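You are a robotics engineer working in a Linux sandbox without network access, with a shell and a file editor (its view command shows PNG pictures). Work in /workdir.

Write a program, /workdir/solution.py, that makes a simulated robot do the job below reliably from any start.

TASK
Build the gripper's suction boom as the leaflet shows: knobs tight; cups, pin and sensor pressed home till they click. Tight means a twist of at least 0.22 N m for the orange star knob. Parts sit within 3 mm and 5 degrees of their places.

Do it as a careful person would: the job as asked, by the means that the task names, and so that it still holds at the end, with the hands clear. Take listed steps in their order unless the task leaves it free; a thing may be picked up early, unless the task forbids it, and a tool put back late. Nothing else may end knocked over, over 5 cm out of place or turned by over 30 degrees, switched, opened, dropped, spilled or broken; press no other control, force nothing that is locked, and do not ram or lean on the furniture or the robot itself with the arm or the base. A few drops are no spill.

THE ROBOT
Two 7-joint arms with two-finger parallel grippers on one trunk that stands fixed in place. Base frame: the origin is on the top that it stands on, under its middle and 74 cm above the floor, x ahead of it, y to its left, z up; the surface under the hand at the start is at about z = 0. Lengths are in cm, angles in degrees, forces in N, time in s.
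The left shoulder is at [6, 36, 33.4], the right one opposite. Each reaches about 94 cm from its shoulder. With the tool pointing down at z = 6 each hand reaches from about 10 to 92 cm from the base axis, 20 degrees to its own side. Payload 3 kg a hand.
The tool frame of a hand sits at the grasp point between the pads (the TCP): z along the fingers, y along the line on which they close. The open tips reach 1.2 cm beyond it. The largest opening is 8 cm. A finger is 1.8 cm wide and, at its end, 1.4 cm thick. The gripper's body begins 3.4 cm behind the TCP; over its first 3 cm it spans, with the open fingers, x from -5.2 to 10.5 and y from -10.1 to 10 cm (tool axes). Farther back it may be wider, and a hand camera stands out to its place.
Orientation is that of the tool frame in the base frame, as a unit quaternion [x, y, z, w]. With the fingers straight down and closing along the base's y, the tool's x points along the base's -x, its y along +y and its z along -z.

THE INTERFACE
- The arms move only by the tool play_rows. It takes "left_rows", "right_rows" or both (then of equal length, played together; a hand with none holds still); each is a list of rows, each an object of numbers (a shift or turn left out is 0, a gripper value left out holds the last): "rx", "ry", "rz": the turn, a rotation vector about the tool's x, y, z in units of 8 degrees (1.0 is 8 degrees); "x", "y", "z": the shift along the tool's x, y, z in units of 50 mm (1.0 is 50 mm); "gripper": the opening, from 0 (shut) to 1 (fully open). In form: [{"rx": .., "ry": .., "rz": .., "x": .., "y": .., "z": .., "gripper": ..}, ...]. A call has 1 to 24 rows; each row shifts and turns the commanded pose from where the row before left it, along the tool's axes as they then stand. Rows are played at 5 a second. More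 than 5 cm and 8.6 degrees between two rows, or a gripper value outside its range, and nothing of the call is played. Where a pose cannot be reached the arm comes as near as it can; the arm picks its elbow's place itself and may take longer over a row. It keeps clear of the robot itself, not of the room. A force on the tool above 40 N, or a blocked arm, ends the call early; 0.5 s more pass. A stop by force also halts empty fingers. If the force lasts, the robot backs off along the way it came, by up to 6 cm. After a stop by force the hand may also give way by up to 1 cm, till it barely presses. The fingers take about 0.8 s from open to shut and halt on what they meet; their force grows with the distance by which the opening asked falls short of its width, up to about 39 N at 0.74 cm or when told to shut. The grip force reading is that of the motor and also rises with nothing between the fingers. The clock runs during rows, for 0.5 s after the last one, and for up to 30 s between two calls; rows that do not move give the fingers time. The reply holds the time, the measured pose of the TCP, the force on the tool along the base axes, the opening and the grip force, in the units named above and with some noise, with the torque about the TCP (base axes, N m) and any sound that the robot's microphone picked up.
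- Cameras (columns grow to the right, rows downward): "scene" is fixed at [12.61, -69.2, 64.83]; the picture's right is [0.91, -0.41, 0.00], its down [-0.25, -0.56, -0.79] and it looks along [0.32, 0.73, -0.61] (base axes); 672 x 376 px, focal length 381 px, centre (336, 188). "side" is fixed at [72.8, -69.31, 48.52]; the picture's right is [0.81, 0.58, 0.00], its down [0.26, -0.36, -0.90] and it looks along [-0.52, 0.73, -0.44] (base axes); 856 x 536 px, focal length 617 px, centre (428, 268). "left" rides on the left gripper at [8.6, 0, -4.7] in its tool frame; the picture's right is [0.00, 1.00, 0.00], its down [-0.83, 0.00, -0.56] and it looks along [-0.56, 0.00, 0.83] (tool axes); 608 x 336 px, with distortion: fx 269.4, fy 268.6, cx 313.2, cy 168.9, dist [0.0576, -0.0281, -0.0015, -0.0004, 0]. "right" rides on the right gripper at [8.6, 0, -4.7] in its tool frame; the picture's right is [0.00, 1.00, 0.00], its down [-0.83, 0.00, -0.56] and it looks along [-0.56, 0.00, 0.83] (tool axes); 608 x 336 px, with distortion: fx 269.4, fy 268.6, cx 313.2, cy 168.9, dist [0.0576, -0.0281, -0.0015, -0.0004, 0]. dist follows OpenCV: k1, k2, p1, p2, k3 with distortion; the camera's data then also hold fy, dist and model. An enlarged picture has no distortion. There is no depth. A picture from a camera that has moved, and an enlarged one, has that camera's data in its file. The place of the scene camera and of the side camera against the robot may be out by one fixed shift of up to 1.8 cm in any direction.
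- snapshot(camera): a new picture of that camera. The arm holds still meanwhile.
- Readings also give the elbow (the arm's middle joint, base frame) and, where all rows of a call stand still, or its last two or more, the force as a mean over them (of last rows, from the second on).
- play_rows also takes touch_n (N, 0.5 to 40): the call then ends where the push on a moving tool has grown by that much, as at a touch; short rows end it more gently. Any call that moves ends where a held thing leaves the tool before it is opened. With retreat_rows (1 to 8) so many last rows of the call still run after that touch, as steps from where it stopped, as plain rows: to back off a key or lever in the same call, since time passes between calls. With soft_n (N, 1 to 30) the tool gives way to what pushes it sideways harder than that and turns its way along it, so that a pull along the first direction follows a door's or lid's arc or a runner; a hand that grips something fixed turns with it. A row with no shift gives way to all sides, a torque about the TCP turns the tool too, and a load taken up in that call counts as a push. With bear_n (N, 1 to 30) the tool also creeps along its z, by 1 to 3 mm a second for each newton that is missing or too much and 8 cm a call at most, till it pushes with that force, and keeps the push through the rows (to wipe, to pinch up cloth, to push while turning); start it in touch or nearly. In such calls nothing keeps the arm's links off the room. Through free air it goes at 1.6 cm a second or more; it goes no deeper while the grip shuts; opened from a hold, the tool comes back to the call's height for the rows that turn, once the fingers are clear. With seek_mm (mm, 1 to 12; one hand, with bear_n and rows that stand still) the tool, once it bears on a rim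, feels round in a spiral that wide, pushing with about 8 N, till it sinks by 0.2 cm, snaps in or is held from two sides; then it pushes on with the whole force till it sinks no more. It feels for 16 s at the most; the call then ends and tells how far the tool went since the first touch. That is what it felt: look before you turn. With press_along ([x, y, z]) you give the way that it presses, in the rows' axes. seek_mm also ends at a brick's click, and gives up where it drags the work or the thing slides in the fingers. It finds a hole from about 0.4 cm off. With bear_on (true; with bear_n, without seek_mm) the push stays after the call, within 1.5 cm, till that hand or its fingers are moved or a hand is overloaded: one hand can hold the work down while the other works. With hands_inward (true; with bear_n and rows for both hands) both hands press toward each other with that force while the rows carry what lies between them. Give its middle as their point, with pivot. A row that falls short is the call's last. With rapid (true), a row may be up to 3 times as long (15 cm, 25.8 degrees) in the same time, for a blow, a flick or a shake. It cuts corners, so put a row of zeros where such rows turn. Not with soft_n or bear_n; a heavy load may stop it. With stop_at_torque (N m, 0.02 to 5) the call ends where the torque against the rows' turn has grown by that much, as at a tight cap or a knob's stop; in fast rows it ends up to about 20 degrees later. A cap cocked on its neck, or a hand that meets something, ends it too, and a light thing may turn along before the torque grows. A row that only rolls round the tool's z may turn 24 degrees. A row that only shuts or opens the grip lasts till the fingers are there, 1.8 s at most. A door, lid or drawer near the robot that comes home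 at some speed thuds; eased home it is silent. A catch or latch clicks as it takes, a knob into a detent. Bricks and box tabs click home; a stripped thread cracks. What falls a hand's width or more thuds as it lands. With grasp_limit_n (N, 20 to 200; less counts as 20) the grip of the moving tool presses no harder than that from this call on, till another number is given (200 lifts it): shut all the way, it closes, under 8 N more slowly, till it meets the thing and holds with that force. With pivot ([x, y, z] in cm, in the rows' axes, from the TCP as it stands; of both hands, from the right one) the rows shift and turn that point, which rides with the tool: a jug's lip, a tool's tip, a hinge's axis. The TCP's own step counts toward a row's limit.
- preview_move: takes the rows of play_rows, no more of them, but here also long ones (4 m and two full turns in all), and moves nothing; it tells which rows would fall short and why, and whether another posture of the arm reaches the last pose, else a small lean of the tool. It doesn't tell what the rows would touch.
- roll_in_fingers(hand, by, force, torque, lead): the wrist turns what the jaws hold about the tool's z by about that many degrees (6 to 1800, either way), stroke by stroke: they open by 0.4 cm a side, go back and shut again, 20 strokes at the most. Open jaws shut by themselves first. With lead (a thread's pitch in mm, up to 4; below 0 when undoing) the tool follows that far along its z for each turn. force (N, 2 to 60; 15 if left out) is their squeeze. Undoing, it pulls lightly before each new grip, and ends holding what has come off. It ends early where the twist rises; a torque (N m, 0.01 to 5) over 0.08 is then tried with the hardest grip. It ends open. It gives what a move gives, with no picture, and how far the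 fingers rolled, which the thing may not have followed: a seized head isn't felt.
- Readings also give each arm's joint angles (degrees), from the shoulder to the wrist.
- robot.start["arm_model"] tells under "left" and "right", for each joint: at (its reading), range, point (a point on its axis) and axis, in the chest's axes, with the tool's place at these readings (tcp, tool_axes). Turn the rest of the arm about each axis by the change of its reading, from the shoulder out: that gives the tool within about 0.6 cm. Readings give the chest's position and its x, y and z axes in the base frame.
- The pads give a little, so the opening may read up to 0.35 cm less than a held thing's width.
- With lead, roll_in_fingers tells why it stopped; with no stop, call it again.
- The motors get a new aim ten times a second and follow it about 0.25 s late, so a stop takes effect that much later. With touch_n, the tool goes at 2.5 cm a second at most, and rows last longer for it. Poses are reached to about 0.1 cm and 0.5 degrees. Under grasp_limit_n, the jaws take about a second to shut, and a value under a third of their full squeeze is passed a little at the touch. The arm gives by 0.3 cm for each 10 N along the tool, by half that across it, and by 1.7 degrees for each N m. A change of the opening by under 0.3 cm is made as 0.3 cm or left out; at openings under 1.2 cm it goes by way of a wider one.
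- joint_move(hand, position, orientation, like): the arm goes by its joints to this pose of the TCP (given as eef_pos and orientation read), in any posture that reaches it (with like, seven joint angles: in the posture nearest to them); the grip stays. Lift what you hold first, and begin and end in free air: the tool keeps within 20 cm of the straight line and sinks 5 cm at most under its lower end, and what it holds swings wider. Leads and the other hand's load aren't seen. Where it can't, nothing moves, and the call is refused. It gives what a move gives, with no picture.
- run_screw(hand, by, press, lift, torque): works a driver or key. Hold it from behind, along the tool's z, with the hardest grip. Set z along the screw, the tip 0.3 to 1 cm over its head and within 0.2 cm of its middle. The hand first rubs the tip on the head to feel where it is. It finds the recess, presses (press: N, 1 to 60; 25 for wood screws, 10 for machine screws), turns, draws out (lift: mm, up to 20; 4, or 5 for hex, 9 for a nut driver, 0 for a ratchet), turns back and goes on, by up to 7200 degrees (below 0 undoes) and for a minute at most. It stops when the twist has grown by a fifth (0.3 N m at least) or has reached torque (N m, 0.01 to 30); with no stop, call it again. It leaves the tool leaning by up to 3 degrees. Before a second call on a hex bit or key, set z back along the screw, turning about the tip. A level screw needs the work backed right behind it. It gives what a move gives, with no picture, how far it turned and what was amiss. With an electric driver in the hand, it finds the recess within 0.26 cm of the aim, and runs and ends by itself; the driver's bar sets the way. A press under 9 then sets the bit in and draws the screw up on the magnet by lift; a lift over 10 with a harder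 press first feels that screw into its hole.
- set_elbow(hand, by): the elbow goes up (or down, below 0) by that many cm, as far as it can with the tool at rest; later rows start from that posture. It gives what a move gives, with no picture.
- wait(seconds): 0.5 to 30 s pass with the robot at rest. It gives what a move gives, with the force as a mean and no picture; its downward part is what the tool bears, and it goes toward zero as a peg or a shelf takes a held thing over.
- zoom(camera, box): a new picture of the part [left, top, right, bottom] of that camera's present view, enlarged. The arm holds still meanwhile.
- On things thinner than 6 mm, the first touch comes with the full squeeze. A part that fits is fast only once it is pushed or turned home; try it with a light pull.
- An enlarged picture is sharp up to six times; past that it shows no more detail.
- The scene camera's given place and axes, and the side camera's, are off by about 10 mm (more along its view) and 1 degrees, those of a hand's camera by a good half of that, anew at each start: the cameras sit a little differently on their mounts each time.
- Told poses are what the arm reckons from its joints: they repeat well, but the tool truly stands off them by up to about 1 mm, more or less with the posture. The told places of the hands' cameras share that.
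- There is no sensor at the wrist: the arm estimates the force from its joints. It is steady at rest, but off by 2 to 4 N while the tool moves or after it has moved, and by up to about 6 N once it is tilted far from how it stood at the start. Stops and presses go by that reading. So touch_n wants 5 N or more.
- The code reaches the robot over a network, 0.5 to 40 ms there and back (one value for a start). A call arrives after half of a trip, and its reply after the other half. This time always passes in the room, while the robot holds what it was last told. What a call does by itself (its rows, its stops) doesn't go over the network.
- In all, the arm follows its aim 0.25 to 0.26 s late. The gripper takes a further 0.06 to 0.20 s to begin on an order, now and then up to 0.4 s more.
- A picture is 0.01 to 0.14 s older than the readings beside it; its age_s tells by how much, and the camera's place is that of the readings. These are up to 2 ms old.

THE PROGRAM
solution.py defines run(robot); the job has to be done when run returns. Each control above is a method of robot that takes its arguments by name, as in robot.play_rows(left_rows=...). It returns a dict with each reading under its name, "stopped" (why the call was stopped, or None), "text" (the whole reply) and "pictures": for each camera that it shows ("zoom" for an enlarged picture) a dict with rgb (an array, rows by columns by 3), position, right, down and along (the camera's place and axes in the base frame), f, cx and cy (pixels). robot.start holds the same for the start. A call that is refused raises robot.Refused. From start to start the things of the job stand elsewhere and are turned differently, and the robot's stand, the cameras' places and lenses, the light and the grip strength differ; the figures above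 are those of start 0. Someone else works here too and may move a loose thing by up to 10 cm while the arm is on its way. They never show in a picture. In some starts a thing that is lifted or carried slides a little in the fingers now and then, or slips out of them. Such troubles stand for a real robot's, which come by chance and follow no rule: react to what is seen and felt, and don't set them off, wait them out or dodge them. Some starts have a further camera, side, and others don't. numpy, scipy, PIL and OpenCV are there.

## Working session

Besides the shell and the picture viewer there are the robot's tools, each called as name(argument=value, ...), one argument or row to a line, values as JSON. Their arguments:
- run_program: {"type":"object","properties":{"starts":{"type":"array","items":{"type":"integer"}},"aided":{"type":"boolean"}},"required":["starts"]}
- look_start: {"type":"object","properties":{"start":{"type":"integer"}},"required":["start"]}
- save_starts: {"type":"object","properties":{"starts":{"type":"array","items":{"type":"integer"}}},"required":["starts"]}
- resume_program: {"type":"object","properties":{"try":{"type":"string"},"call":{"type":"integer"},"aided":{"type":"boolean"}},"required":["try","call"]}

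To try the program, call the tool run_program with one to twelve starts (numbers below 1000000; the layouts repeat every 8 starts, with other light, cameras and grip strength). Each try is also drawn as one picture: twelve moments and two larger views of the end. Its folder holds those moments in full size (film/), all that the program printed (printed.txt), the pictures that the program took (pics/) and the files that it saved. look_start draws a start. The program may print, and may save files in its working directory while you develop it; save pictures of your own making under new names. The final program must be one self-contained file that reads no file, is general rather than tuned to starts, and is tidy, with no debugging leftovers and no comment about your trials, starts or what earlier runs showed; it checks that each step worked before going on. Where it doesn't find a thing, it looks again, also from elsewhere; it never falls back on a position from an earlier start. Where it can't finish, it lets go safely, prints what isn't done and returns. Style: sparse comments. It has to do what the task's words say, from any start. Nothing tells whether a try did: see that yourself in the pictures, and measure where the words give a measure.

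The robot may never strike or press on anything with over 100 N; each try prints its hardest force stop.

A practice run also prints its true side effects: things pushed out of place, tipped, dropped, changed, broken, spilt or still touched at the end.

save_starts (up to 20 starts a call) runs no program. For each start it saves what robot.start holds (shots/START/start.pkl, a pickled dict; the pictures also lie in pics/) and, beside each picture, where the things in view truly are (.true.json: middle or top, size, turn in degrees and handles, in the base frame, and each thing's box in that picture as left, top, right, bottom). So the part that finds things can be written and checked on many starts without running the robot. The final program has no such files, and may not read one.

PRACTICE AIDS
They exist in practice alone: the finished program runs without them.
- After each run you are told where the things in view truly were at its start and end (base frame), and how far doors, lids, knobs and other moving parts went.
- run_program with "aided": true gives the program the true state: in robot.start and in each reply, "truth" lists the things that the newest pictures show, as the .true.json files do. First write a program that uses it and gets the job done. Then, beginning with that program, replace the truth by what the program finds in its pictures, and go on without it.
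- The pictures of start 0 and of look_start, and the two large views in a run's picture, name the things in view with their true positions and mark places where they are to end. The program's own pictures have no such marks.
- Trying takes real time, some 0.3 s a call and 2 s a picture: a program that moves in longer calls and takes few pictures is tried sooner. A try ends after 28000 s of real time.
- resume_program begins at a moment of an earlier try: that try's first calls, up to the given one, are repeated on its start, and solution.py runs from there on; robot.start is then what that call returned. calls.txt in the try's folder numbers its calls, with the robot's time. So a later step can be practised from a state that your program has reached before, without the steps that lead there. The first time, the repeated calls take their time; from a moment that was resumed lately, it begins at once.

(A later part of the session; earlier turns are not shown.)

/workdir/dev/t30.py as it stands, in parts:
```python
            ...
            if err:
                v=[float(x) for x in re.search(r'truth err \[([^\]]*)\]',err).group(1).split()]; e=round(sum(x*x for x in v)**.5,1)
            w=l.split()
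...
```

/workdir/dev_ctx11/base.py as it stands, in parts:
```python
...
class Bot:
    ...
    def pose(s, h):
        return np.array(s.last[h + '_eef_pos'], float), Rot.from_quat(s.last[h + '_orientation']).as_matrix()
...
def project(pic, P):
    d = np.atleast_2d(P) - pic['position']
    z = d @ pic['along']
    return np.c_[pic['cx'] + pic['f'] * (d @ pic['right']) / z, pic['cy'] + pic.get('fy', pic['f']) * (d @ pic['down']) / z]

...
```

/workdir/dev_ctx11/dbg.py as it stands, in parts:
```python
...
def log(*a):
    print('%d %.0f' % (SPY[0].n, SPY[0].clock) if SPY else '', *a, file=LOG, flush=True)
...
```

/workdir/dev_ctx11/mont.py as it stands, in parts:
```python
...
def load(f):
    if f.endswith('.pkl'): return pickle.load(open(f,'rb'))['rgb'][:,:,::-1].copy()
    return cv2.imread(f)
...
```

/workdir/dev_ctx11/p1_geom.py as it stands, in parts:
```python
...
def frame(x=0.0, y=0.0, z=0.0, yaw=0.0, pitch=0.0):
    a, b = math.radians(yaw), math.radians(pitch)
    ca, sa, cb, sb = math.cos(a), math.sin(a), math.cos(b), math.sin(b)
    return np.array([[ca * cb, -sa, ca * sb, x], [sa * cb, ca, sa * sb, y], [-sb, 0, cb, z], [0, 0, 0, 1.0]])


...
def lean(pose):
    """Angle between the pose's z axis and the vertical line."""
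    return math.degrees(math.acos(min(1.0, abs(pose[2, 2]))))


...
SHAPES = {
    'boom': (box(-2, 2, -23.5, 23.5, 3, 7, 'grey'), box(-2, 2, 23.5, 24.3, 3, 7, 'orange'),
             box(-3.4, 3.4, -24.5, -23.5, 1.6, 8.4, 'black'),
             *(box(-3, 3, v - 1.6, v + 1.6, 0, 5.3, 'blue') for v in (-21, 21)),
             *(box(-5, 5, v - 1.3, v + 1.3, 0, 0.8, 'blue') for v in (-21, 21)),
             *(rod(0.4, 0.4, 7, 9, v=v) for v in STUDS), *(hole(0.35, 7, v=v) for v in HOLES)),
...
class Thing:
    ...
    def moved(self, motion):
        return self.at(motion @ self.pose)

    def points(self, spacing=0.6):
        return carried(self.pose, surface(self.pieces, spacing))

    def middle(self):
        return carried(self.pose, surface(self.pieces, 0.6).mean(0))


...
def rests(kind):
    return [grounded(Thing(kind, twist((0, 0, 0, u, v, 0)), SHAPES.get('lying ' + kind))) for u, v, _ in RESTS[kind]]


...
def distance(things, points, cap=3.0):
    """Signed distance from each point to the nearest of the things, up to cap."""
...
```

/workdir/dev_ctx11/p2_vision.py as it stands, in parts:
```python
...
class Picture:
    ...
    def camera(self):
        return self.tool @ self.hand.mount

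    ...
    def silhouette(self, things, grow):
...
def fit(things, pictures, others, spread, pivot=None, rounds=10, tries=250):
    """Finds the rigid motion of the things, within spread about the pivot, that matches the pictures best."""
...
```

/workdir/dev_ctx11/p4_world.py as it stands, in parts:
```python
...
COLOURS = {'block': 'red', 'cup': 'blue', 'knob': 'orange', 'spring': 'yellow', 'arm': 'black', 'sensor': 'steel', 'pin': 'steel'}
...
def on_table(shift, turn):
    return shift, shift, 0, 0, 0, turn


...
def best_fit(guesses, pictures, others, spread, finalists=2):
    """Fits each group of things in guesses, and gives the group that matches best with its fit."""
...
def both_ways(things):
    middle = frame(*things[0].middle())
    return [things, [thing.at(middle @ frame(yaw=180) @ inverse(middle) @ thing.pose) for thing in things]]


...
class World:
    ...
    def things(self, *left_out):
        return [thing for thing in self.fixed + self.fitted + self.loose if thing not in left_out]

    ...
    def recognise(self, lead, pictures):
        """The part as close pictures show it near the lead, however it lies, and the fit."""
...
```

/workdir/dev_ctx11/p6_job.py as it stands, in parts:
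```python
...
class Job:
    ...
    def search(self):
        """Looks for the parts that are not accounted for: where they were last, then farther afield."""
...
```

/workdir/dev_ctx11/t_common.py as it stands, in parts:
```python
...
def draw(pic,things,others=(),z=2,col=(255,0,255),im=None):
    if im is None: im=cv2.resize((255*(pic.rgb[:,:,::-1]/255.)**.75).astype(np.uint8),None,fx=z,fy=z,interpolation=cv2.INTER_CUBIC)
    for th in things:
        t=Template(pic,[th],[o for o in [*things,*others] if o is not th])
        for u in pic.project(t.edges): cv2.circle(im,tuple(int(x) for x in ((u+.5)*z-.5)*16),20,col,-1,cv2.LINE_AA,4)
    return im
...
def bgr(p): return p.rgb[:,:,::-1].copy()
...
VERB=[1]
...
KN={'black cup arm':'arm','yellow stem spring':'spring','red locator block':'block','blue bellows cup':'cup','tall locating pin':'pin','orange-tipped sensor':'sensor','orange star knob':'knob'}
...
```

```bash
cd /workdir; grep -n "\(EXAMINE\|RECOGNISE\|LAST\|NOTE\) pin" runs/0[23]*/log.txt | grep " 9[0-9]\.[0-9]* *\]" | cut -c1-190 | grep -v "035_start0\|035_start1" | head -30; ls runs/035_start*/ | grep -v pkl | head -20; cat dev/x11.py; cat dev/x10.py
```

```text
runs/035_start5/log.txt:603:581 1093 RECOGNISE pin [ 29.65 -47.22   0.83] [-1.53 92.5 ] [0.57 1.   3.64]
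runs/035_start0/:
calls.txt
film
film.png
log.txt
pics
printed.txt
solution.py

runs/035_start1/:
calls.txt
film
film.png
log.txt
pics
printed.txt
solution.py

runs/035_start3/:
calls.txt

# harness: plants parts beside the boom before the saddles go on
RNG = np.random.default_rng()
def plant(self, kind, side, v):
    W = self.world
    part = [t for t in W.loose if t.kind == kind and upright(t) and not getattr(t, 'planted', 0) and abs(carried(inverse(W.boom.pose), t.middle())[0]) > 7][0]
    choice = [g for g in grasps(kind) if g.use != 'drag' and abs(g.tilt) < 30]
    def placing(hand, g):
        for _ in range(40):
            seat = W.boom.pose @ frame(side * RNG.uniform(3.8, 6), v, RNG.uniform(1.5, 4), RNG.uniform(0, 360), RNG.choice([0, 25, 40]))
            poses = [shifted(seat, z=z) @ held_at(g) for z in (0, 3, 6)]
            if max(map(hand.strain, poses)) < 3 and hand.room(W.around(part), poses, wide(kind, g)) > 0.2 and W.around(part).spare(part.pieces, [seat]) > 0.2:
                S[hand, g] = seat; return 0, frame()
        return math.inf, None
    S = {}
    def offers(hands):
        for p in plans(hands, part, W.around(part), anywhere, choice):
            if placing(p.hand, p.grasp)[0] == 0: yield p._replace(seat=S[p.hand, p.grasp])
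    plan = self.first_reachable(islice(offers(self.hands), 10))
    plan = self.approach(plan, lambda: islice(offers([plan.hand]), 10))
    self.take(plan); hand = plan.hand
    self.travel(hand, self.tool_for(hand, plan.seat, 3)); hand.go([self.tool_for(hand, plan.seat, 0)])
    self.let_go(plan); log('PLANTED', kind, plan.seat[:3, 3])
    self.doubts.append(nearest_rest(part)[2]); self.search()
_survey = Job.survey
def survey(self):
    _survey(self)
    spots = [(1, 16.5), (1, 5.5), (-1, 5.5), (-1, -5.5), (1, -14), (1, 0), (-1, 12)]
    for kind, k in zip(PLANT, RNG.permutation(len(spots))):
        try: plant(self, kind, spots[k][0], spots[k][1] + RNG.uniform(-2, 2))
        except (Trouble, IndexError, AttributeError) as e: log('PLANT FAILED', repr(e)); self.unload(); self.search()
Job.survey = survey
PLANT = ['spring', 'spring', 'knob']
_tidy = Job.tidy
Job.tidy = lambda self: self.open_steps()[0].kind not in ('arm', 'block') and _tidy(self)
_insert = Job.insert
def insert(self, plan, fasten=None):
    if plan.part.kind == 'pin' and fasten and not getattr(self, 'pin_dropped', 0):
        self.pin_dropped = 1; hand = plan.hand
        self.travel(hand, self.tool_for(hand, shifted(plan.seat, RNG.uniform(-2, 1), RNG.uniform(-8, -3)), 5))
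        hand.grip(4); hand.grip(0); log('FORCED DROP pin'); raise Trouble('forced')
    _insert(self, plan, fasten)
Job.insert = insert

# drop harness: lets go 1..7 s after a lift
class Drop:
    due = None; rng = None; chance = {}; count = 0
_getattr = Spy.__getattr__
def _ga(s, name):
    f = _getattr(s, name)
    if name != 'play_rows': return f
    def g(**k):
        side = 'left' if 'left_rows' in k else 'right'; rows = k[side + '_rows']
        if any(r.get('gripper', 0) > 0 for r in rows): Drop.due = None
        if Drop.due is None or 'touch_n' in k or 'bear_n' in k: return f(**k)
        n = max(0, int(Drop.due / 0.2))
        if n >= len(rows):
            Drop.due -= 0.2 * len(rows) + 0.7; return f(**k)
        Drop.due = None; rows = [dict(r) for r in rows[:n + 1]]
        rows[-1]['gripper'] = min(1, s.op[side] / 8 + 0.12); Drop.count += 1
        f(**{side + '_rows': rows + [{}]}); r = dict(f(**{side + '_rows': [{'gripper': 0}, {}]}))
        log('FORCED DROP', r[side + '_eef_pos']); r['stopped'] = 'the held thing left the tool'
        return r
    return g
Spy.__getattr__ = _ga
_note = Job.note_hold
def note_hold(self, plan):
    _note(self, plan); SPY[0].op = {plan.hand.side: plan.hand.opening}
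    if Drop.rng is None: Drop.rng = np.random.default_rng(int(abs(self.hands[0].told_mount[0, 3] + self.hands[0].mount[0, 3]) * 1e4))
    if Drop.rng.random() < Drop.chance(plan.part.kind): Drop.due = Drop.rng.uniform(0.8, 6.5)
Job.note_hold = note_hold
Drop.chance = staticmethod(lambda kind: 0.16 if Drop.count < 4 else 0)
```

```bash
cd /workdir; export OMP_NUM_THREADS=1 OPENBLAS_NUM_THREADS=1; cat > dev/t31.py <<'E'
import glob,pickle,os
from collections import defaultdict
D=defaultdict(list)
for d in sorted(glob.glob('runs/0*')):
    if not os.path.exists(d+'/log.txt'): continue
    if 'LEADS pin' not in open(d+'/log.txt').read() and 'pin' not in ''.join(l for l in open(d+'/log.txt') if 'DROP' in l or 'RECOG' in l): continue
    for f in sorted(glob.glob(d+'/p*.pkl')):
        t=pickle.load(open(f,'rb'))['truth'] or []
        for x in t:
            if x['name']=='tall locating pin' and x['tilt']>10: D[d,tuple(round(c) for c in x['centre']),round(x['tilt'])].append(f[-8:-4])
for k,v in D.items(): print(k,len(v),v[:8])
E
python dev/t31.py; ls tmp | head -50; grep -l "lying pin\|pin" dev/t*.py | tr '\n' ' '
```

```text
D0.npy
H.pkl
a.png
a.py
a.txt
b.png
b.txt
c.png
c.txt
e1.py
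e2.py
e3.py
e4.py
e5.py
e6.py
e7.py
e8.py
fallen.pkl
leaf.json
m.png
o1
o1.txt
o2
o2.txt
prof
rand_new.txt
rand_old.txt
s0.txt
s1.txt
scene.png
side0.png
side1.png
x.py
dev/t1.py dev/t10.py dev/t13.py dev/t16.py dev/t17.py dev/t19.py dev/t20.py dev/t21.py dev/t22.py dev/t23.py dev/t24.py dev/t26.py dev/t30.py dev/t31.py dev/t4.py dev/t7.py dev/t9.py dev/t_common.py 
```

```bash
cd /workdir; cat > dev/t31.py <<'E'
import glob,pickle,os
from collections import defaultdict
D=defaultdict(list)
for d in sorted(glob.glob('runs/0*')):
    for f in sorted(glob.glob(d+'/p[0-9]*.pkl')):
        t=pickle.load(open(f,'rb')).get('truth') or []
        for x in t:
            if x['name'] in('tall locating pin','orange-tipped sensor') and x.get('tilt',0)>30: D[d,x['name'][-3:],tuple(round(c) for c in x['centre']),round(x['tilt'])].append(f[-8:-4])
for k,v in D.items(): print(k,len(v),v[:8])
E
python dev/t31.py; cat dev/t16.py | head -30; ls -la tmp/fallen.pkl; ls
```

```text
('runs/026_start4', 'pin', (29, -29, 2), 106) 19 ['2549', '2553', '2554', '2559', '2562', '2565', '2568', '2573']
('runs/030_start20', 'sor', (25, 35, -73), 93) 8 ['1171', '1174', '1177', '1180', '1185', '1188', '1191', '1194']
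('runs/032_start12', 'sor', (21, 1, 1), 93) 80 ['0132', '0135', '0138', '0146', '0147', '0174', '0179', '0225']
('runs/032_start12', 'pin', (16, 12, 1), 93) 73 ['0225', '0228', '0231', '0238', '0239', '0243', '0248', '0258']
('runs/032_start2', 'sor', (24, -9, 1), 93) 93 ['0132', '0135', '0139', '0143', '0144', '0149', '0154', '0166']
('runs/032_start2', 'pin', (14, -1, 1), 93) 86 ['0166', '0169', '0172', '0176', '0177', '0181', '0186', '0196']
('runs/032_start23', 'sor', (20, -3, 1), 93) 84 ['0214', '0217', '0220', '0224', '0225', '0229', '0234', '0245']
('runs/032_start23', 'pin', (44, -2, 1), 93) 77 ['0245', '0248', '0252', '0256', '0257', '0261', '0266', '0276']
('runs/033_start10', 'sor', (39, -15, 1), 93) 22 ['0581', '0585', '0588', '0589', '0593', '0598', '0607', '0613']
('runs/033_start10', 'pin', (27, -30, 1), 93) 16 ['0607', '0613', '0616', '0619', '0622', '0627', '0630', '0633']
('runs/033_start12', 'sor', (34, -18, 1), 93) 22 ['0490', '0496', '0499', '0500', '0527', '0532', '0541', '0545']
('runs/033_start12', 'pin', (38, 0, 1), 93) 16 ['0541', '0545', '0548', '0551', '0554', '0559', '0562', '0565']
('runs/033_start15', 'sor', (35, -10, 1), 93) 24 ['0442', '0446', '0449', '0450', '0454', '0459', '0467', '0472']
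('runs/033_start8', 'sor', (38, -27, 1), 93) 23 ['0581', '0585', '0588', '0589', '0627', '0632', '0642', '0648']
('runs/040_start50', 'sor', (38, 1, 1), 93) 22 ['1458', '1464', '1467', '1479', '1480', '1485', '1490', '1511']
('runs/040_start56', 'sor', (52, -29, 1), 93) 10 ['1237', '1240', '1243', '1246', '1249', '1253', '1256', '1257']
exec(open('dev/t_common.py').read())
import re,ast
F=[]
for d in sorted(glob.glob('runs/032_*')):
    for l in open(d+'/log.txt'):
        m=re.search(r"FALLEN (p\d+) h (\S+) (\{.*\})",l)
        if m: t=ast.literal_eval(m[3]); F.append((d+'/'+m[1]+'.pkl',KN[t['name']],float(m[2]),t))
pickle.dump(F,open('tmp/fallen.pkl','wb'))
from collections import Counter
print(len(F)); print(sorted(Counter((k,t['tilt'],t['centre'][2]) for f,k,h,t in F).items()))
seen=Counter(); ims=[]
for f,k,h,t in F:
    key=(k,round(t['tilt']/12)); seen[key]+=1
    if t['tilt']>8 and (seen[key] in((1,3,5,7) if k in('pin',) else (1,3) if k in('sensor','cup') else (1,))):
        im=cv2.resize(bgr(load(f)),(400,221),interpolation=cv2.INTER_AREA); cv2.putText(im,'%s %d'%(k,t['tilt']),(5,18),0,.6,(0,255,255),2); ims.append(im)
while len(ims)%3: ims.append(ims[0]*0)
cv2.imwrite('tmp/a.png',np.vstack([np.hstack(ims[k:k+3]) for k in range(0,len(ims),3)]))
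-rw-r--r-- 1 agent agent 15597 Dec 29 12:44 tmp/fallen.pkl
__pycache__
dev
dev_ctx10
dev_ctx11
dev_ctx3
dev_ctx4
dev_ctx5
dev_ctx6
dev_ctx7
dev_ctx8
dev_ctx9
pics
runs
shots
solution.py
start0
tmp
```

```bash
cd /workdir; grep -h "pin" runs/033_start10/log.txt runs/033_start12/log.txt | grep -v "^[0-9]* [0-9]*    [lr] " | cut -c1-200 | head -20; grep -h "RECOG\|LEADS" runs/033_start1[05]/log.txt | cut -c1-170 | tail -8
```

```text
112 164 PLAN arm left mount 0.18 Grasp(u=5, z=5.0, width=1.2, spin=0, tilt=0, skew=0, stroke=0, cost=0, use='mount', roll=0) [0. 0. 1.] [30.04 19.5   5.2  -0.07  0.  ]
141 204 PLAN arm left mount 1.5 Grasp(u=5, z=5.0, width=1.2, spin=0, tilt=-24, skew=0, stroke=0, cost=0, use='mount', roll=0) [ 0.41 -0.02  0.91] [ 30.01  -2.55   5.2  179.93   0.  ]
172 251 PLAN arm left mount 1.26 Grasp(u=5, z=5.0, width=1.2, spin=0, tilt=-12, skew=0, stroke=0, cost=0, use='mount', roll=0) [0. 0. 1.] [ 29.97 -13.59   5.2   -0.07   0.  ]
202 310 PLAN block left mount 7.3 Grasp(u=np.float64(1.7), z=3.2, width=3.6, spin=180, tilt=-12, skew=40, stroke=0, cost=np.float64(2.2125), use='mount', roll=0) [0. 0. 1.] [30.01  8.49  5.2  -0.07  0
237 384 PLAN knob right mount 4.58 Grasp(u=0, z=2.3, width=3.18, spin=170, tilt=12, skew=0, stroke=60, cost=3.266666666666666, use='mount', roll=0) [0. 0. 1.] [29.93 19.39  8.2  25.01  0.  ]
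264 423 PLAN knob left mount 4.08 Grasp(u=0, z=2.3, width=3.32, spin=-20, tilt=0, skew=0, stroke=180, cost=1.3333333333333333, use='mount', roll=0) [0. 0. 1.] [29.97  8.52  8.2  19.81  0.  ]
287 450 PLAN knob left stage 7.51 Grasp(u=0, z=2.8, width=3.32, spin=320, tilt=-35, skew=0, stroke=0, cost=1.8333333333333333, use='carry', roll=0) [ 0.54 -0.19  0.82] [38.04 32.98  0.   40.    0.  ]
302 471 PLAN knob left stage 9.42 Grasp(u=0, z=2.3, width=3.32, spin=-20, tilt=-35, skew=0, stroke=0, cost=1.3333333333333333, use='carry', roll=0) [0.57 0.05 0.82] [38.04 32.98  0.   50.    0.  ]
328 504 PLAN knob right stage 9.49 Grasp(u=0, z=2.8, width=3.32, spin=320, tilt=-24, skew=0, stroke=0, cost=1.8333333333333333, use='carry', roll=0) [0. 0. 1.] [41.99 -5.02  0.   70.    0.  ]
359 552 PLAN knob left mount 1.77 Grasp(u=0, z=2.3, width=2.97, spin=120, tilt=0, skew=0, stroke=60, cost=1.4, use='mount', roll=0) [0. 0. 1.] [ 30.08 -13.66   8.2  120.06   0.  ]
383 578 PLAN spring left mount 0.01 Grasp(u=0, z=2.4, width=1.95, spin=315, tilt=0, skew=0, stroke=0, cost=0, use='mount', roll=0) [0. 0. 1.] [ 35.03  19.36   8.2  -29.98   0.  ]
408 608 PLAN spring left mount 0.03 Grasp(u=0, z=2.4, width=1.95, spin=330, tilt=0, skew=0, stroke=0, cost=0, use='mount', roll=0) [0. 0. 1.] [ 24.96  -2.53   8.2  -75.36   0.  ]
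434 638 PLAN spring left mount 0.49 Grasp(u=0, z=2.4, width=1.95, spin=330, tilt=12, skew=0, stroke=0, cost=0, use='mount', roll=0) [0. 0. 1.] [ 35.07 -13.68   8.2  -74.99   0.  ]
451 662 PLAN spring left mount 0.83 Grasp(u=0, z=2.4, width=1.95, spin=300, tilt=24, skew=0, stroke=0, cost=0, use='mount', roll=0) [0. 0. 1.] [ 35.07 -13.65   8.2  -45.     0.  ]
480 705 PLAN cup right mount 0.01 Grasp(u=0, z=2.5, width=4.1, spin=45, tilt=0, skew=0, stroke=0, cost=0, use='mount', roll=0) [0. 0. 1.] [34.93 19.39 11.6  60.04  0.  ]
506 735 PLAN cup right mount 0.1 Grasp(u=0, z=2.5, width=4.1, spin=90, tilt=0, skew=0, stroke=0, cost=0, use='mount', roll=0) [0. 0. 1.] [24.91 -2.48 11.6  14.73  0.  ]
534 777 PLAN cup left mount 0.24 Grasp(u=0, z=2.5, width=4.1, spin=195, tilt=0, skew=0, stroke=0, cost=0, use='mount', roll=0) [0. 0. 1.] [ 35.06 -13.64  11.6   59.99   0.  ]
564 819 PLAN sensor right mount 0.81 Grasp(u=0, z=5.9, width=1.8, spin=45, tilt=-24, skew=0, stroke=0, cost=0, use='mount', roll=0) [0. 0. 1.] [34.92  8.6   7.1  59.89  0.  ]
589 846 EXAMINE pin [ 25.94 -36.98   0.5    0.07   0.  ] -> [ 25.92 -37.03   0.5    0.07   0.  ] [ 0.27  1.   20.54]
590 846 PLAN pin right mount 1.51 Grasp(u=0, z=7.2, width=1.4, spin=150, tilt=35, skew=0, stroke=0, cost=0, use='mount', roll=0) [0. 0. 1.] [ 24.93   8.6    7.1  -30.06   0.  ]
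```

```bash
cd /workdir; export OMP_NUM_THREADS=1 OPENBLAS_NUM_THREADS=1; cat > dev/t29.py <<'E'
exec(open('dev/t_common.py').read())
ims=[]
for n in ('033_start10/p0613','033_start10/p0616','033_start12/p0545','033_start12/p0548','032_start12/p0228','032_start2/p0169','032_start23/p0248','026_start4/p2553','026_start4/p2562'):
    p=load('runs/'+n+'.pkl'); ims.append(cv2.resize(bgr(p),None,fx=480/p.size[0],fy=480/p.size[0]))
h=max(i.shape[0] for i in ims); ims=[np.pad(i,((0,h-i.shape[0]),(0,0),(0,0))) for i in ims]
cv2.imwrite('tmp/a.png',np.vstack([np.hstack(ims[k:k+3]) for k in (0,3,6)]))
E
python dev/t29.py
```

```text
(no output)
```

View /workdir/tmp/a.png

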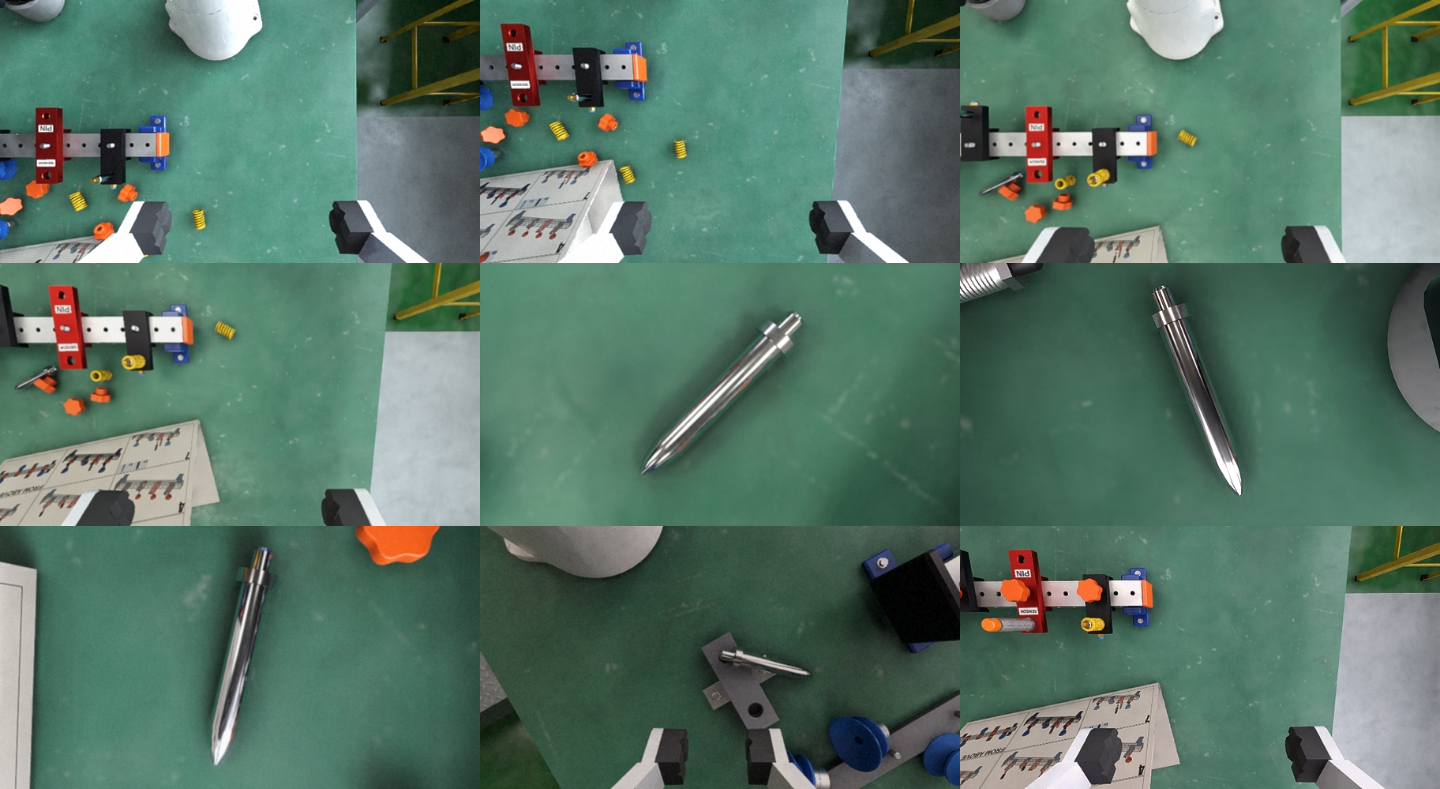

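```bash
cd /workdir; export OMP_NUM_THREADS=1 OPENBLAS_NUM_THREADS=1; cat > dev/t32.py <<'E'
exec(open('dev/t_common.py').read())
VERB[0]=0
class W(World):
    def __init__(s): s.fixed=[]; s.fitted=[]; s.loose=[]
ims=[]
for d in ('032_start12','032_start2','032_start23','033_start10','033_start12','026_start4'):
    for f in sorted(glob.glob('runs/%s/p[0-9]*.pkl'%d)):
        T=[t for t in pickle.load(open(f,'rb'))['truth'] or [] if t['name']=='tall locating pin' and t['tilt']>30]
        if not T: continue
        p=load(f); t=T[0]; c=np.array(t['centre']); u=p.project(c)
        scale=p.f/np.linalg.norm(c-p.camera[:3,3])
        if scale<11 or (u<40).any() or (u>p.size-40).any(): continue
        best=None
        for yaw in range(0,180,20):
            g=rests('pin')[0].moved(frame(c[0],c[1],0,yaw))
            for gg in both_ways([g]):
                r=fit(gg,[p],[],on_table(0.7,10),rounds=5,tries=100)
                if best is None or r.edge+.4*r.colour>best[0]: best=(r.edge+.4*r.colour,gg[0].moved(r.motion))
        part,r=W().recognise(best[1],[p])
        print(f[5:],round(scale),t['tilt'],part.middle()-c,np.round(r[1:],2))
        if scale>20: ims.append(cv2.resize(draw(p,[part],z=1),(480,265)))
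while len(ims)%3: ims.append(ims[0]*0)
cv2.imwrite('tmp/a.png',np.vstack([np.hstack(ims[k:k+3]) for k in range(0,min(9,len(ims)),3)]))
E
python dev/t32.py
```

```text
032_start12/p0228.pkl 28 93 [ 0.231  0.713 -0.07 ] [ 0.14  0.98 41.34]
032_start12/p0231.pkl 28 93 [ 0.237  0.71  -0.07 ] [ 0.16  0.97 41.34]
032_start2/p0169.pkl 28 93 [-0.025 -0.739 -0.07 ] [ 0.17  0.94 41.34]
032_start2/p0172.pkl 28 93 [-0.127 -0.814 -0.07 ] [ 0.21  0.82 41.34]
032_start23/p0248.pkl 28 93 [-0.171 -0.751 -0.07 ] [ 0.24  0.94 41.34]
032_start23/p0252.pkl 28 93 [-0.152 -0.735 -0.07 ] [ 0.26  0.93 41.34]
032_start23/p1248.pkl 12 93 [ 0.005 -0.792 -0.07 ] [ 0.29  0.94 42.9 ]
032_start23/p1252.pkl 12 93 [-0.019 -0.797 -0.07 ] [ 0.28  0.94 42.9 ]
032_start23/p1294.pkl 11 93 [ 0.034 -0.776 -0.07 ] [ 0.17  0.92 40.82]
033_start12/p1070.pkl 13 93 [-0.464  0.746  0.03 ] [ 0.17  0.91 40.82]
033_start12/p1175.pkl 12 93 [-0.439  0.699  0.03 ] [ 0.23  0.94 41.6 ]
026_start4/p2553.pkl 13 106 [-1.05  -1.204 -0.87 ] [ 0.18  0.98 43.16]
026_start4/p2554.pkl 62 106 [-0.347 -0.524 -0.87 ] [ 0.2   0.97 23.4 ]
026_start4/p2606.pkl 28 106 [-0.561 -0.707 -0.87 ] [ 0.21  0.9  41.34]
026_start4/p2610.pkl 28 106 [-0.547 -0.71  -0.87 ] [ 0.23  0.89 41.34]
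```

```bash
cd /workdir; export OMP_NUM_THREADS=1 OPENBLAS_NUM_THREADS=1; cat >> dev/t_common.py <<'E'
import re
def nums(s): return [float(x) for x in re.search(r'\[([^\]]*)\]',s).group(1).split()]
class W(World):
    def __init__(s,run,pics,skip=()):
        L=open('runs/%s/log.txt'%run).read().split('\n')
        b=[float(x) for x in re.findall(r'\[([^\]]*)\]',[l for l in L if ' CAL ' in l][-1])[-1].split()]
        lf=nums([l for l in L if ' leaflet [' in l][-1]); rk=nums([l for l in L if ' rack [' in l][-1])
        s.boom=Thing('boom',frame(*b[:4])); s.leaflet=Thing('leaflet',frame(*lf[:4],30)); s.rack=Thing('rack',frame(*rk[:4]))
        s.fixed=[s.boom,s.leaflet,s.rack,Thing('pole',frame()),Thing('base',frame(6,36)),Thing('base',frame(6,-36))]
        s.fixed+=[Thing('strip',frame(*nums(l)[:2])) for l in L if ' cup [' in l and l.split()[2]=='cup' and l.endswith('True')]
        s.fitted=[];s.loose=[];s.blanks=[];s.phantoms=[];s.homes=[]; T={}
        for p in pics:
            for t in p.truth or []:
                k=KN.get(t['name'])
                if k and k not in skip and t['tilt']<3:
                    x,y,_=t['centre']
                    T[k,round(x),round(y)]=Thing(k,frame(x,y,t['foot_top_z'][0],t['yaw']+90+30*(k=='knob'))@frame(-2.3*(k=='arm')))
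        for t in T.values(): (s.fitted if t.pose[2,3]>4 else s.loose).append(t)
def pics_before(run,call,n):
    return [load(f) for f in [f for f in sorted(glob.glob('runs/%s/p[0-9]*.pkl'%run)) if int(f[-8:-4])<=call][-n:]]
E
cat > dev/t33.py <<'E'
exec(open('dev/t_common.py').read())
VERB[0]=0
def contrast(thing, pictures, others):
    body, ring, whole = [], [], 0
    for picture in pictures:
        free = ~picture.silhouette([*picture.fingers, *others], 2)
        scale = picture.f / math.dist(thing.middle(), picture.camera[:3, 3])
        own, near, far = (picture.silhouette([thing], int(k * scale)) for k in (0, 0.4, 1.0))
        colour = picture.colour(COLOURS[thing.kind])
        body += [colour[own & free]]; ring += [colour[far & ~near & free]]; whole += own.sum()
    body,ring=np.hstack(body),np.hstack(ring)
    return len(body)/max(1,whole), body.mean() if len(body) else 0, ring.mean() if len(ring) else 0
for run in ('035_start0','035_start1','035_start5','040_start50','040_start56','034_start0'):
    L=open('runs/%s/log.txt'%run).read().split('\n'); k=0
    for i,l in enumerate(L):
        w=l.split()
        if len(w)>3 and w[2]=='RECOGNISE' and w[3] in('pin','sensor','arm') and any(' ENTER ' in m for m in L[i+1:i+3]):
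            a,b,c=[[float(x) for x in s.split()] for s in re.findall(r'\[([^\]]*)\]',l)]
            if run=='035_start0' and 1700<int(w[0])<2090 or run=='035_start1' and w[3]=='sensor' and int(w[0])>1300: continue
            pics=pics_before(run,int(w[0]),2); world=W(run,pics,(w[3],) if w[3]!='arm' else())
            if w[3]=='arm': world.loose=[t for t in world.loose if math.dist(t.middle(),a)>2]
            if b[1]<3: lead=Thing(w[3],frame(yaw=b[0]))
            elif w[3]=='arm': lead=rests('arm')[1].moved(frame(yaw=b[0]))
            else: lead=Thing(w[3],frame(yaw=b[0],pitch=b[1]),SHAPES.get('lying '+w[3]))
            if b[1]>91 and w[3]!='arm': lead=lead.moved(frame(yaw=180))
            lead=lead.moved(frame(*(np.array(a)-lead.middle())))
            part,r=world.recognise(lead,pics)
            err=L[i+1][L[i+1].find('['):L[i+1].find(']')]
            print(run,w[0],w[3],'TRUE' if np.linalg.norm(nums(err+']'))<1.2 else 'false',part.middle().round(1),round(lean(part.pose)),np.round(r[1:],2),np.round(contrast(part,pics,world.things()),2),'in %.2f'%(distance(world.things(),part.points(0.4))<-0.3).mean())
for run,call in (('032_start12',231),('032_start2',172),('032_start23',252),('026_start4',2610)):
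    pics=pics_before(run,call,2)
    try: world=W(run,pics,('pin',))
    except Exception as e: print(run,e); continue
    c=[t['centre'] for t in pics[-1].truth if 'pin' in t['name'] and 'spring' not in t['name']][0]
    lead=best_fit([[rests('pin')[0].moved(frame(c[0],c[1],0,y))] for y in range(0,360,20)],pics,world.things(),on_table(.7,10))[0][0]
    part,r=world.recognise(lead,pics)
    print(run,'TRUE',part.middle().round(1),round(lean(part.pose)),np.round(r[1:],2),np.round(contrast(part,pics,world.things()),2),'in %.2f'%(distance(world.things(),part.points(0.4))<-0.3).mean())
E
python dev/t33.py
```

```text
035_start0 1329 pin TRUE [ 26.1 -36.9   5. ] 0 [ 0.25  1.   67.6 ] [0.16 0.28 0.  ] in 0.06
035_start0 1381 pin TRUE [ 26.1 -36.8   5. ] 0 [ 0.26  1.   66.82] [0.14 0.31 0.  ] in 0.06
035_start0 1659 pin false [ 12.  -62.    0.8] 88 [ 0.12  0.84 80.34] [1.   0.82 0.53] in 0.00
035_start0 1698 pin false [ 27.6 -62.7   0.8] 88 [ 0.12  0.99 83.46] [1.   0.99 0.86] in 0.00
035_start0 2098 pin false [ 29.8 -38.2   2. ] 88 [ 0.16  0.82 69.42] [0.12 0.03 0.01] in 0.01
035_start0 2106 pin false [ 29.5 -38.    2. ] 88 [ 0.1   0.93 84.24] [0.02 0.   0.  ] in 0.02
035_start0 2114 pin false [ 29.8 -37.1   2. ] 88 [ 0.11  0.95 76.18] [0.03 0.   0.16] in 0.02
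035_start1 511 pin false [ 24.8 -21.    2. ] 88 [ 0.14  0.93 52.26] [0.02 0.   0.  ] in 0.02
035_start1 562 sensor TRUE [ 27.  -22.    4.2] 0 [ 0.38  0.86 52.9 ] [0.24 0.17 0.02] in 0.09
035_start1 992 sensor TRUE [ 27.1 -22.    4.2] 0 [ 0.36  0.87 56.35] [0.25 0.17 0.02] in 0.09
035_start1 1240 sensor TRUE [ 27.1 -22.    4.2] 0 [ 0.37  0.84 52.9 ] [0.25 0.17 0.01] in 0.09
035_start1 1631 pin false [ 12.4 -47.    0.8] 88 [ 0.2   0.54 78.52] [0.84 0.78 0.67] in 0.04
035_start1 1672 pin TRUE [ 21.1 -21.9   5. ] 0 [ 0.22  1.   65.  ] [0.34 0.28 0.  ] in 0.06
035_start1 1740 pin false [50.3  3.5  0.8] 88 [ 0.12  1.   81.38] [0.98 1.   0.8 ] in 0.00
035_start1 1821 pin false [51.7 -0.5  0.8] 88 [ 0.17  0.98 82.68] [0.98 0.98 0.47] in 0.00
035_start1 1992 pin false [60.8  1.4  0.8] 88 [ 0.12  0.98 84.5 ] [1.   0.99 0.56] in 0.00
035_start1 2574 pin false [65.8 34.3  0.8] 88 [ 0.14  0.98 85.28] [1.   0.98 0.54] in 0.00
035_start5 139 arm TRUE [35.5 40.3  2.4] 0 [  0.35   0.87 140.14] [1.   0.75 0.  ] in 0.00
035_start5 148 arm TRUE [30.4 22.5  2.4] 0 [  0.38   0.88 139.62] [1.   0.82 0.  ] in 0.00
035_start5 338 arm TRUE [15.8  9.5  2.4] 0 [  0.34   0.92 140.66] [1.   0.85 0.  ] in 0.00
035_start5 581 pin false [ 29.7 -48.1   2. ] 88 [ 0.12  0.85 53.56] [0.01 0.22 0.01] in 0.02
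035_start5 621 sensor TRUE [ 32.  -47.    4.2] 0 [ 0.35  0.78 54.28] [0.4  0.65 0.19] in 0.09
040_start50 1467 sensor false [29.9 -3.4  3.7] 0 [0.35 1.   2.53] [0. 0. 0.] in 0.31
040_start50 1519 sensor false [29.6 -2.4  7. ] 88 [0.15 1.   2.99] [0.   0.   0.11] in 0.43
040_start50 1528 pin false [38.   1.5  0.8] 88 [ 0.12  0.69 83.72] [1.   0.75 0.  ] in 0.00
040_start50 1536 sensor false [27.3 -3.3  1. ] 88 [0.38 0.77 9.89] [0. 0. 0.] in 0.00
040_start50 1544 sensor false [30.4 -2.9  7.2] 84 [ 0.3   0.6  38.87] [0.1  0.04 0.07] in 0.30
040_start50 1552 sensor false [30.4 -3.1  7.2] 84 [ 0.38  0.77 43.01] [0.11 0.01 0.  ] in 0.29
040_start50 1560 sensor false [30.3 -2.9  7.2] 84 [ 0.26  0.75 42.55] [0.1  0.01 0.01] in 0.30
040_start50 1568 sensor false [30.4 -2.6  7.2] 84 [ 0.41  0.72 39.56] [0.11 0.02 0.02] in 0.30
040_start56 1249 sensor TRUE [ 52.8 -29.3   1. ] 88 [ 0.25  0.85 86.48] [1.   0.7  0.01] in 0.00
034_start0 297 arm TRUE [37.8 27.9  1.8] 90 [  0.28   0.78 136.5 ] [1.   0.65 0.02] in 0.00
034_start0 334 arm TRUE [48.5 46.9  1.8] 90 [  0.32   0.69 141.7 ] [1.   0.56 0.  ] in 0.00
034_start0 364 arm TRUE [29.9 49.2  2.4] 0 [  0.42   0.96 123.24] [1.   0.84 0.  ] in 0.00
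034_start0 402 arm TRUE [24.5 52.4  1.8] 90 [  0.3    0.76 138.06] [1.   0.62 0.  ] in 0.00
034_start0 433 arm TRUE [28.  49.   1.8] 90 [  0.33   0.67 145.34] [1.   0.54 0.  ] in 0.00
034_start0 464 arm TRUE [27.7 49.3  2.4] 0 [  0.37   0.95 122.46] [1.  0.8 0. ] in 0.00
032_start12 TRUE [16.3 12.8  0.8] 88 [ 0.16  0.96 82.68] [1.   0.89 0.  ] in 0.00
032_start2 TRUE [14.1 -1.8  0.8] 88 [ 0.17  0.92 82.68] [1.   0.84 0.  ] in 0.00
032_start23 TRUE [43.6 -2.4  0.8] 88 [ 0.25  0.94 82.68] [1.   0.89 0.  ] in 0.00
026_start4 TRUE [ 28.  -29.6   0.8] 88 [ 0.24  0.92 52.  ] [0.39 0.87 0.01] in 0.28
```

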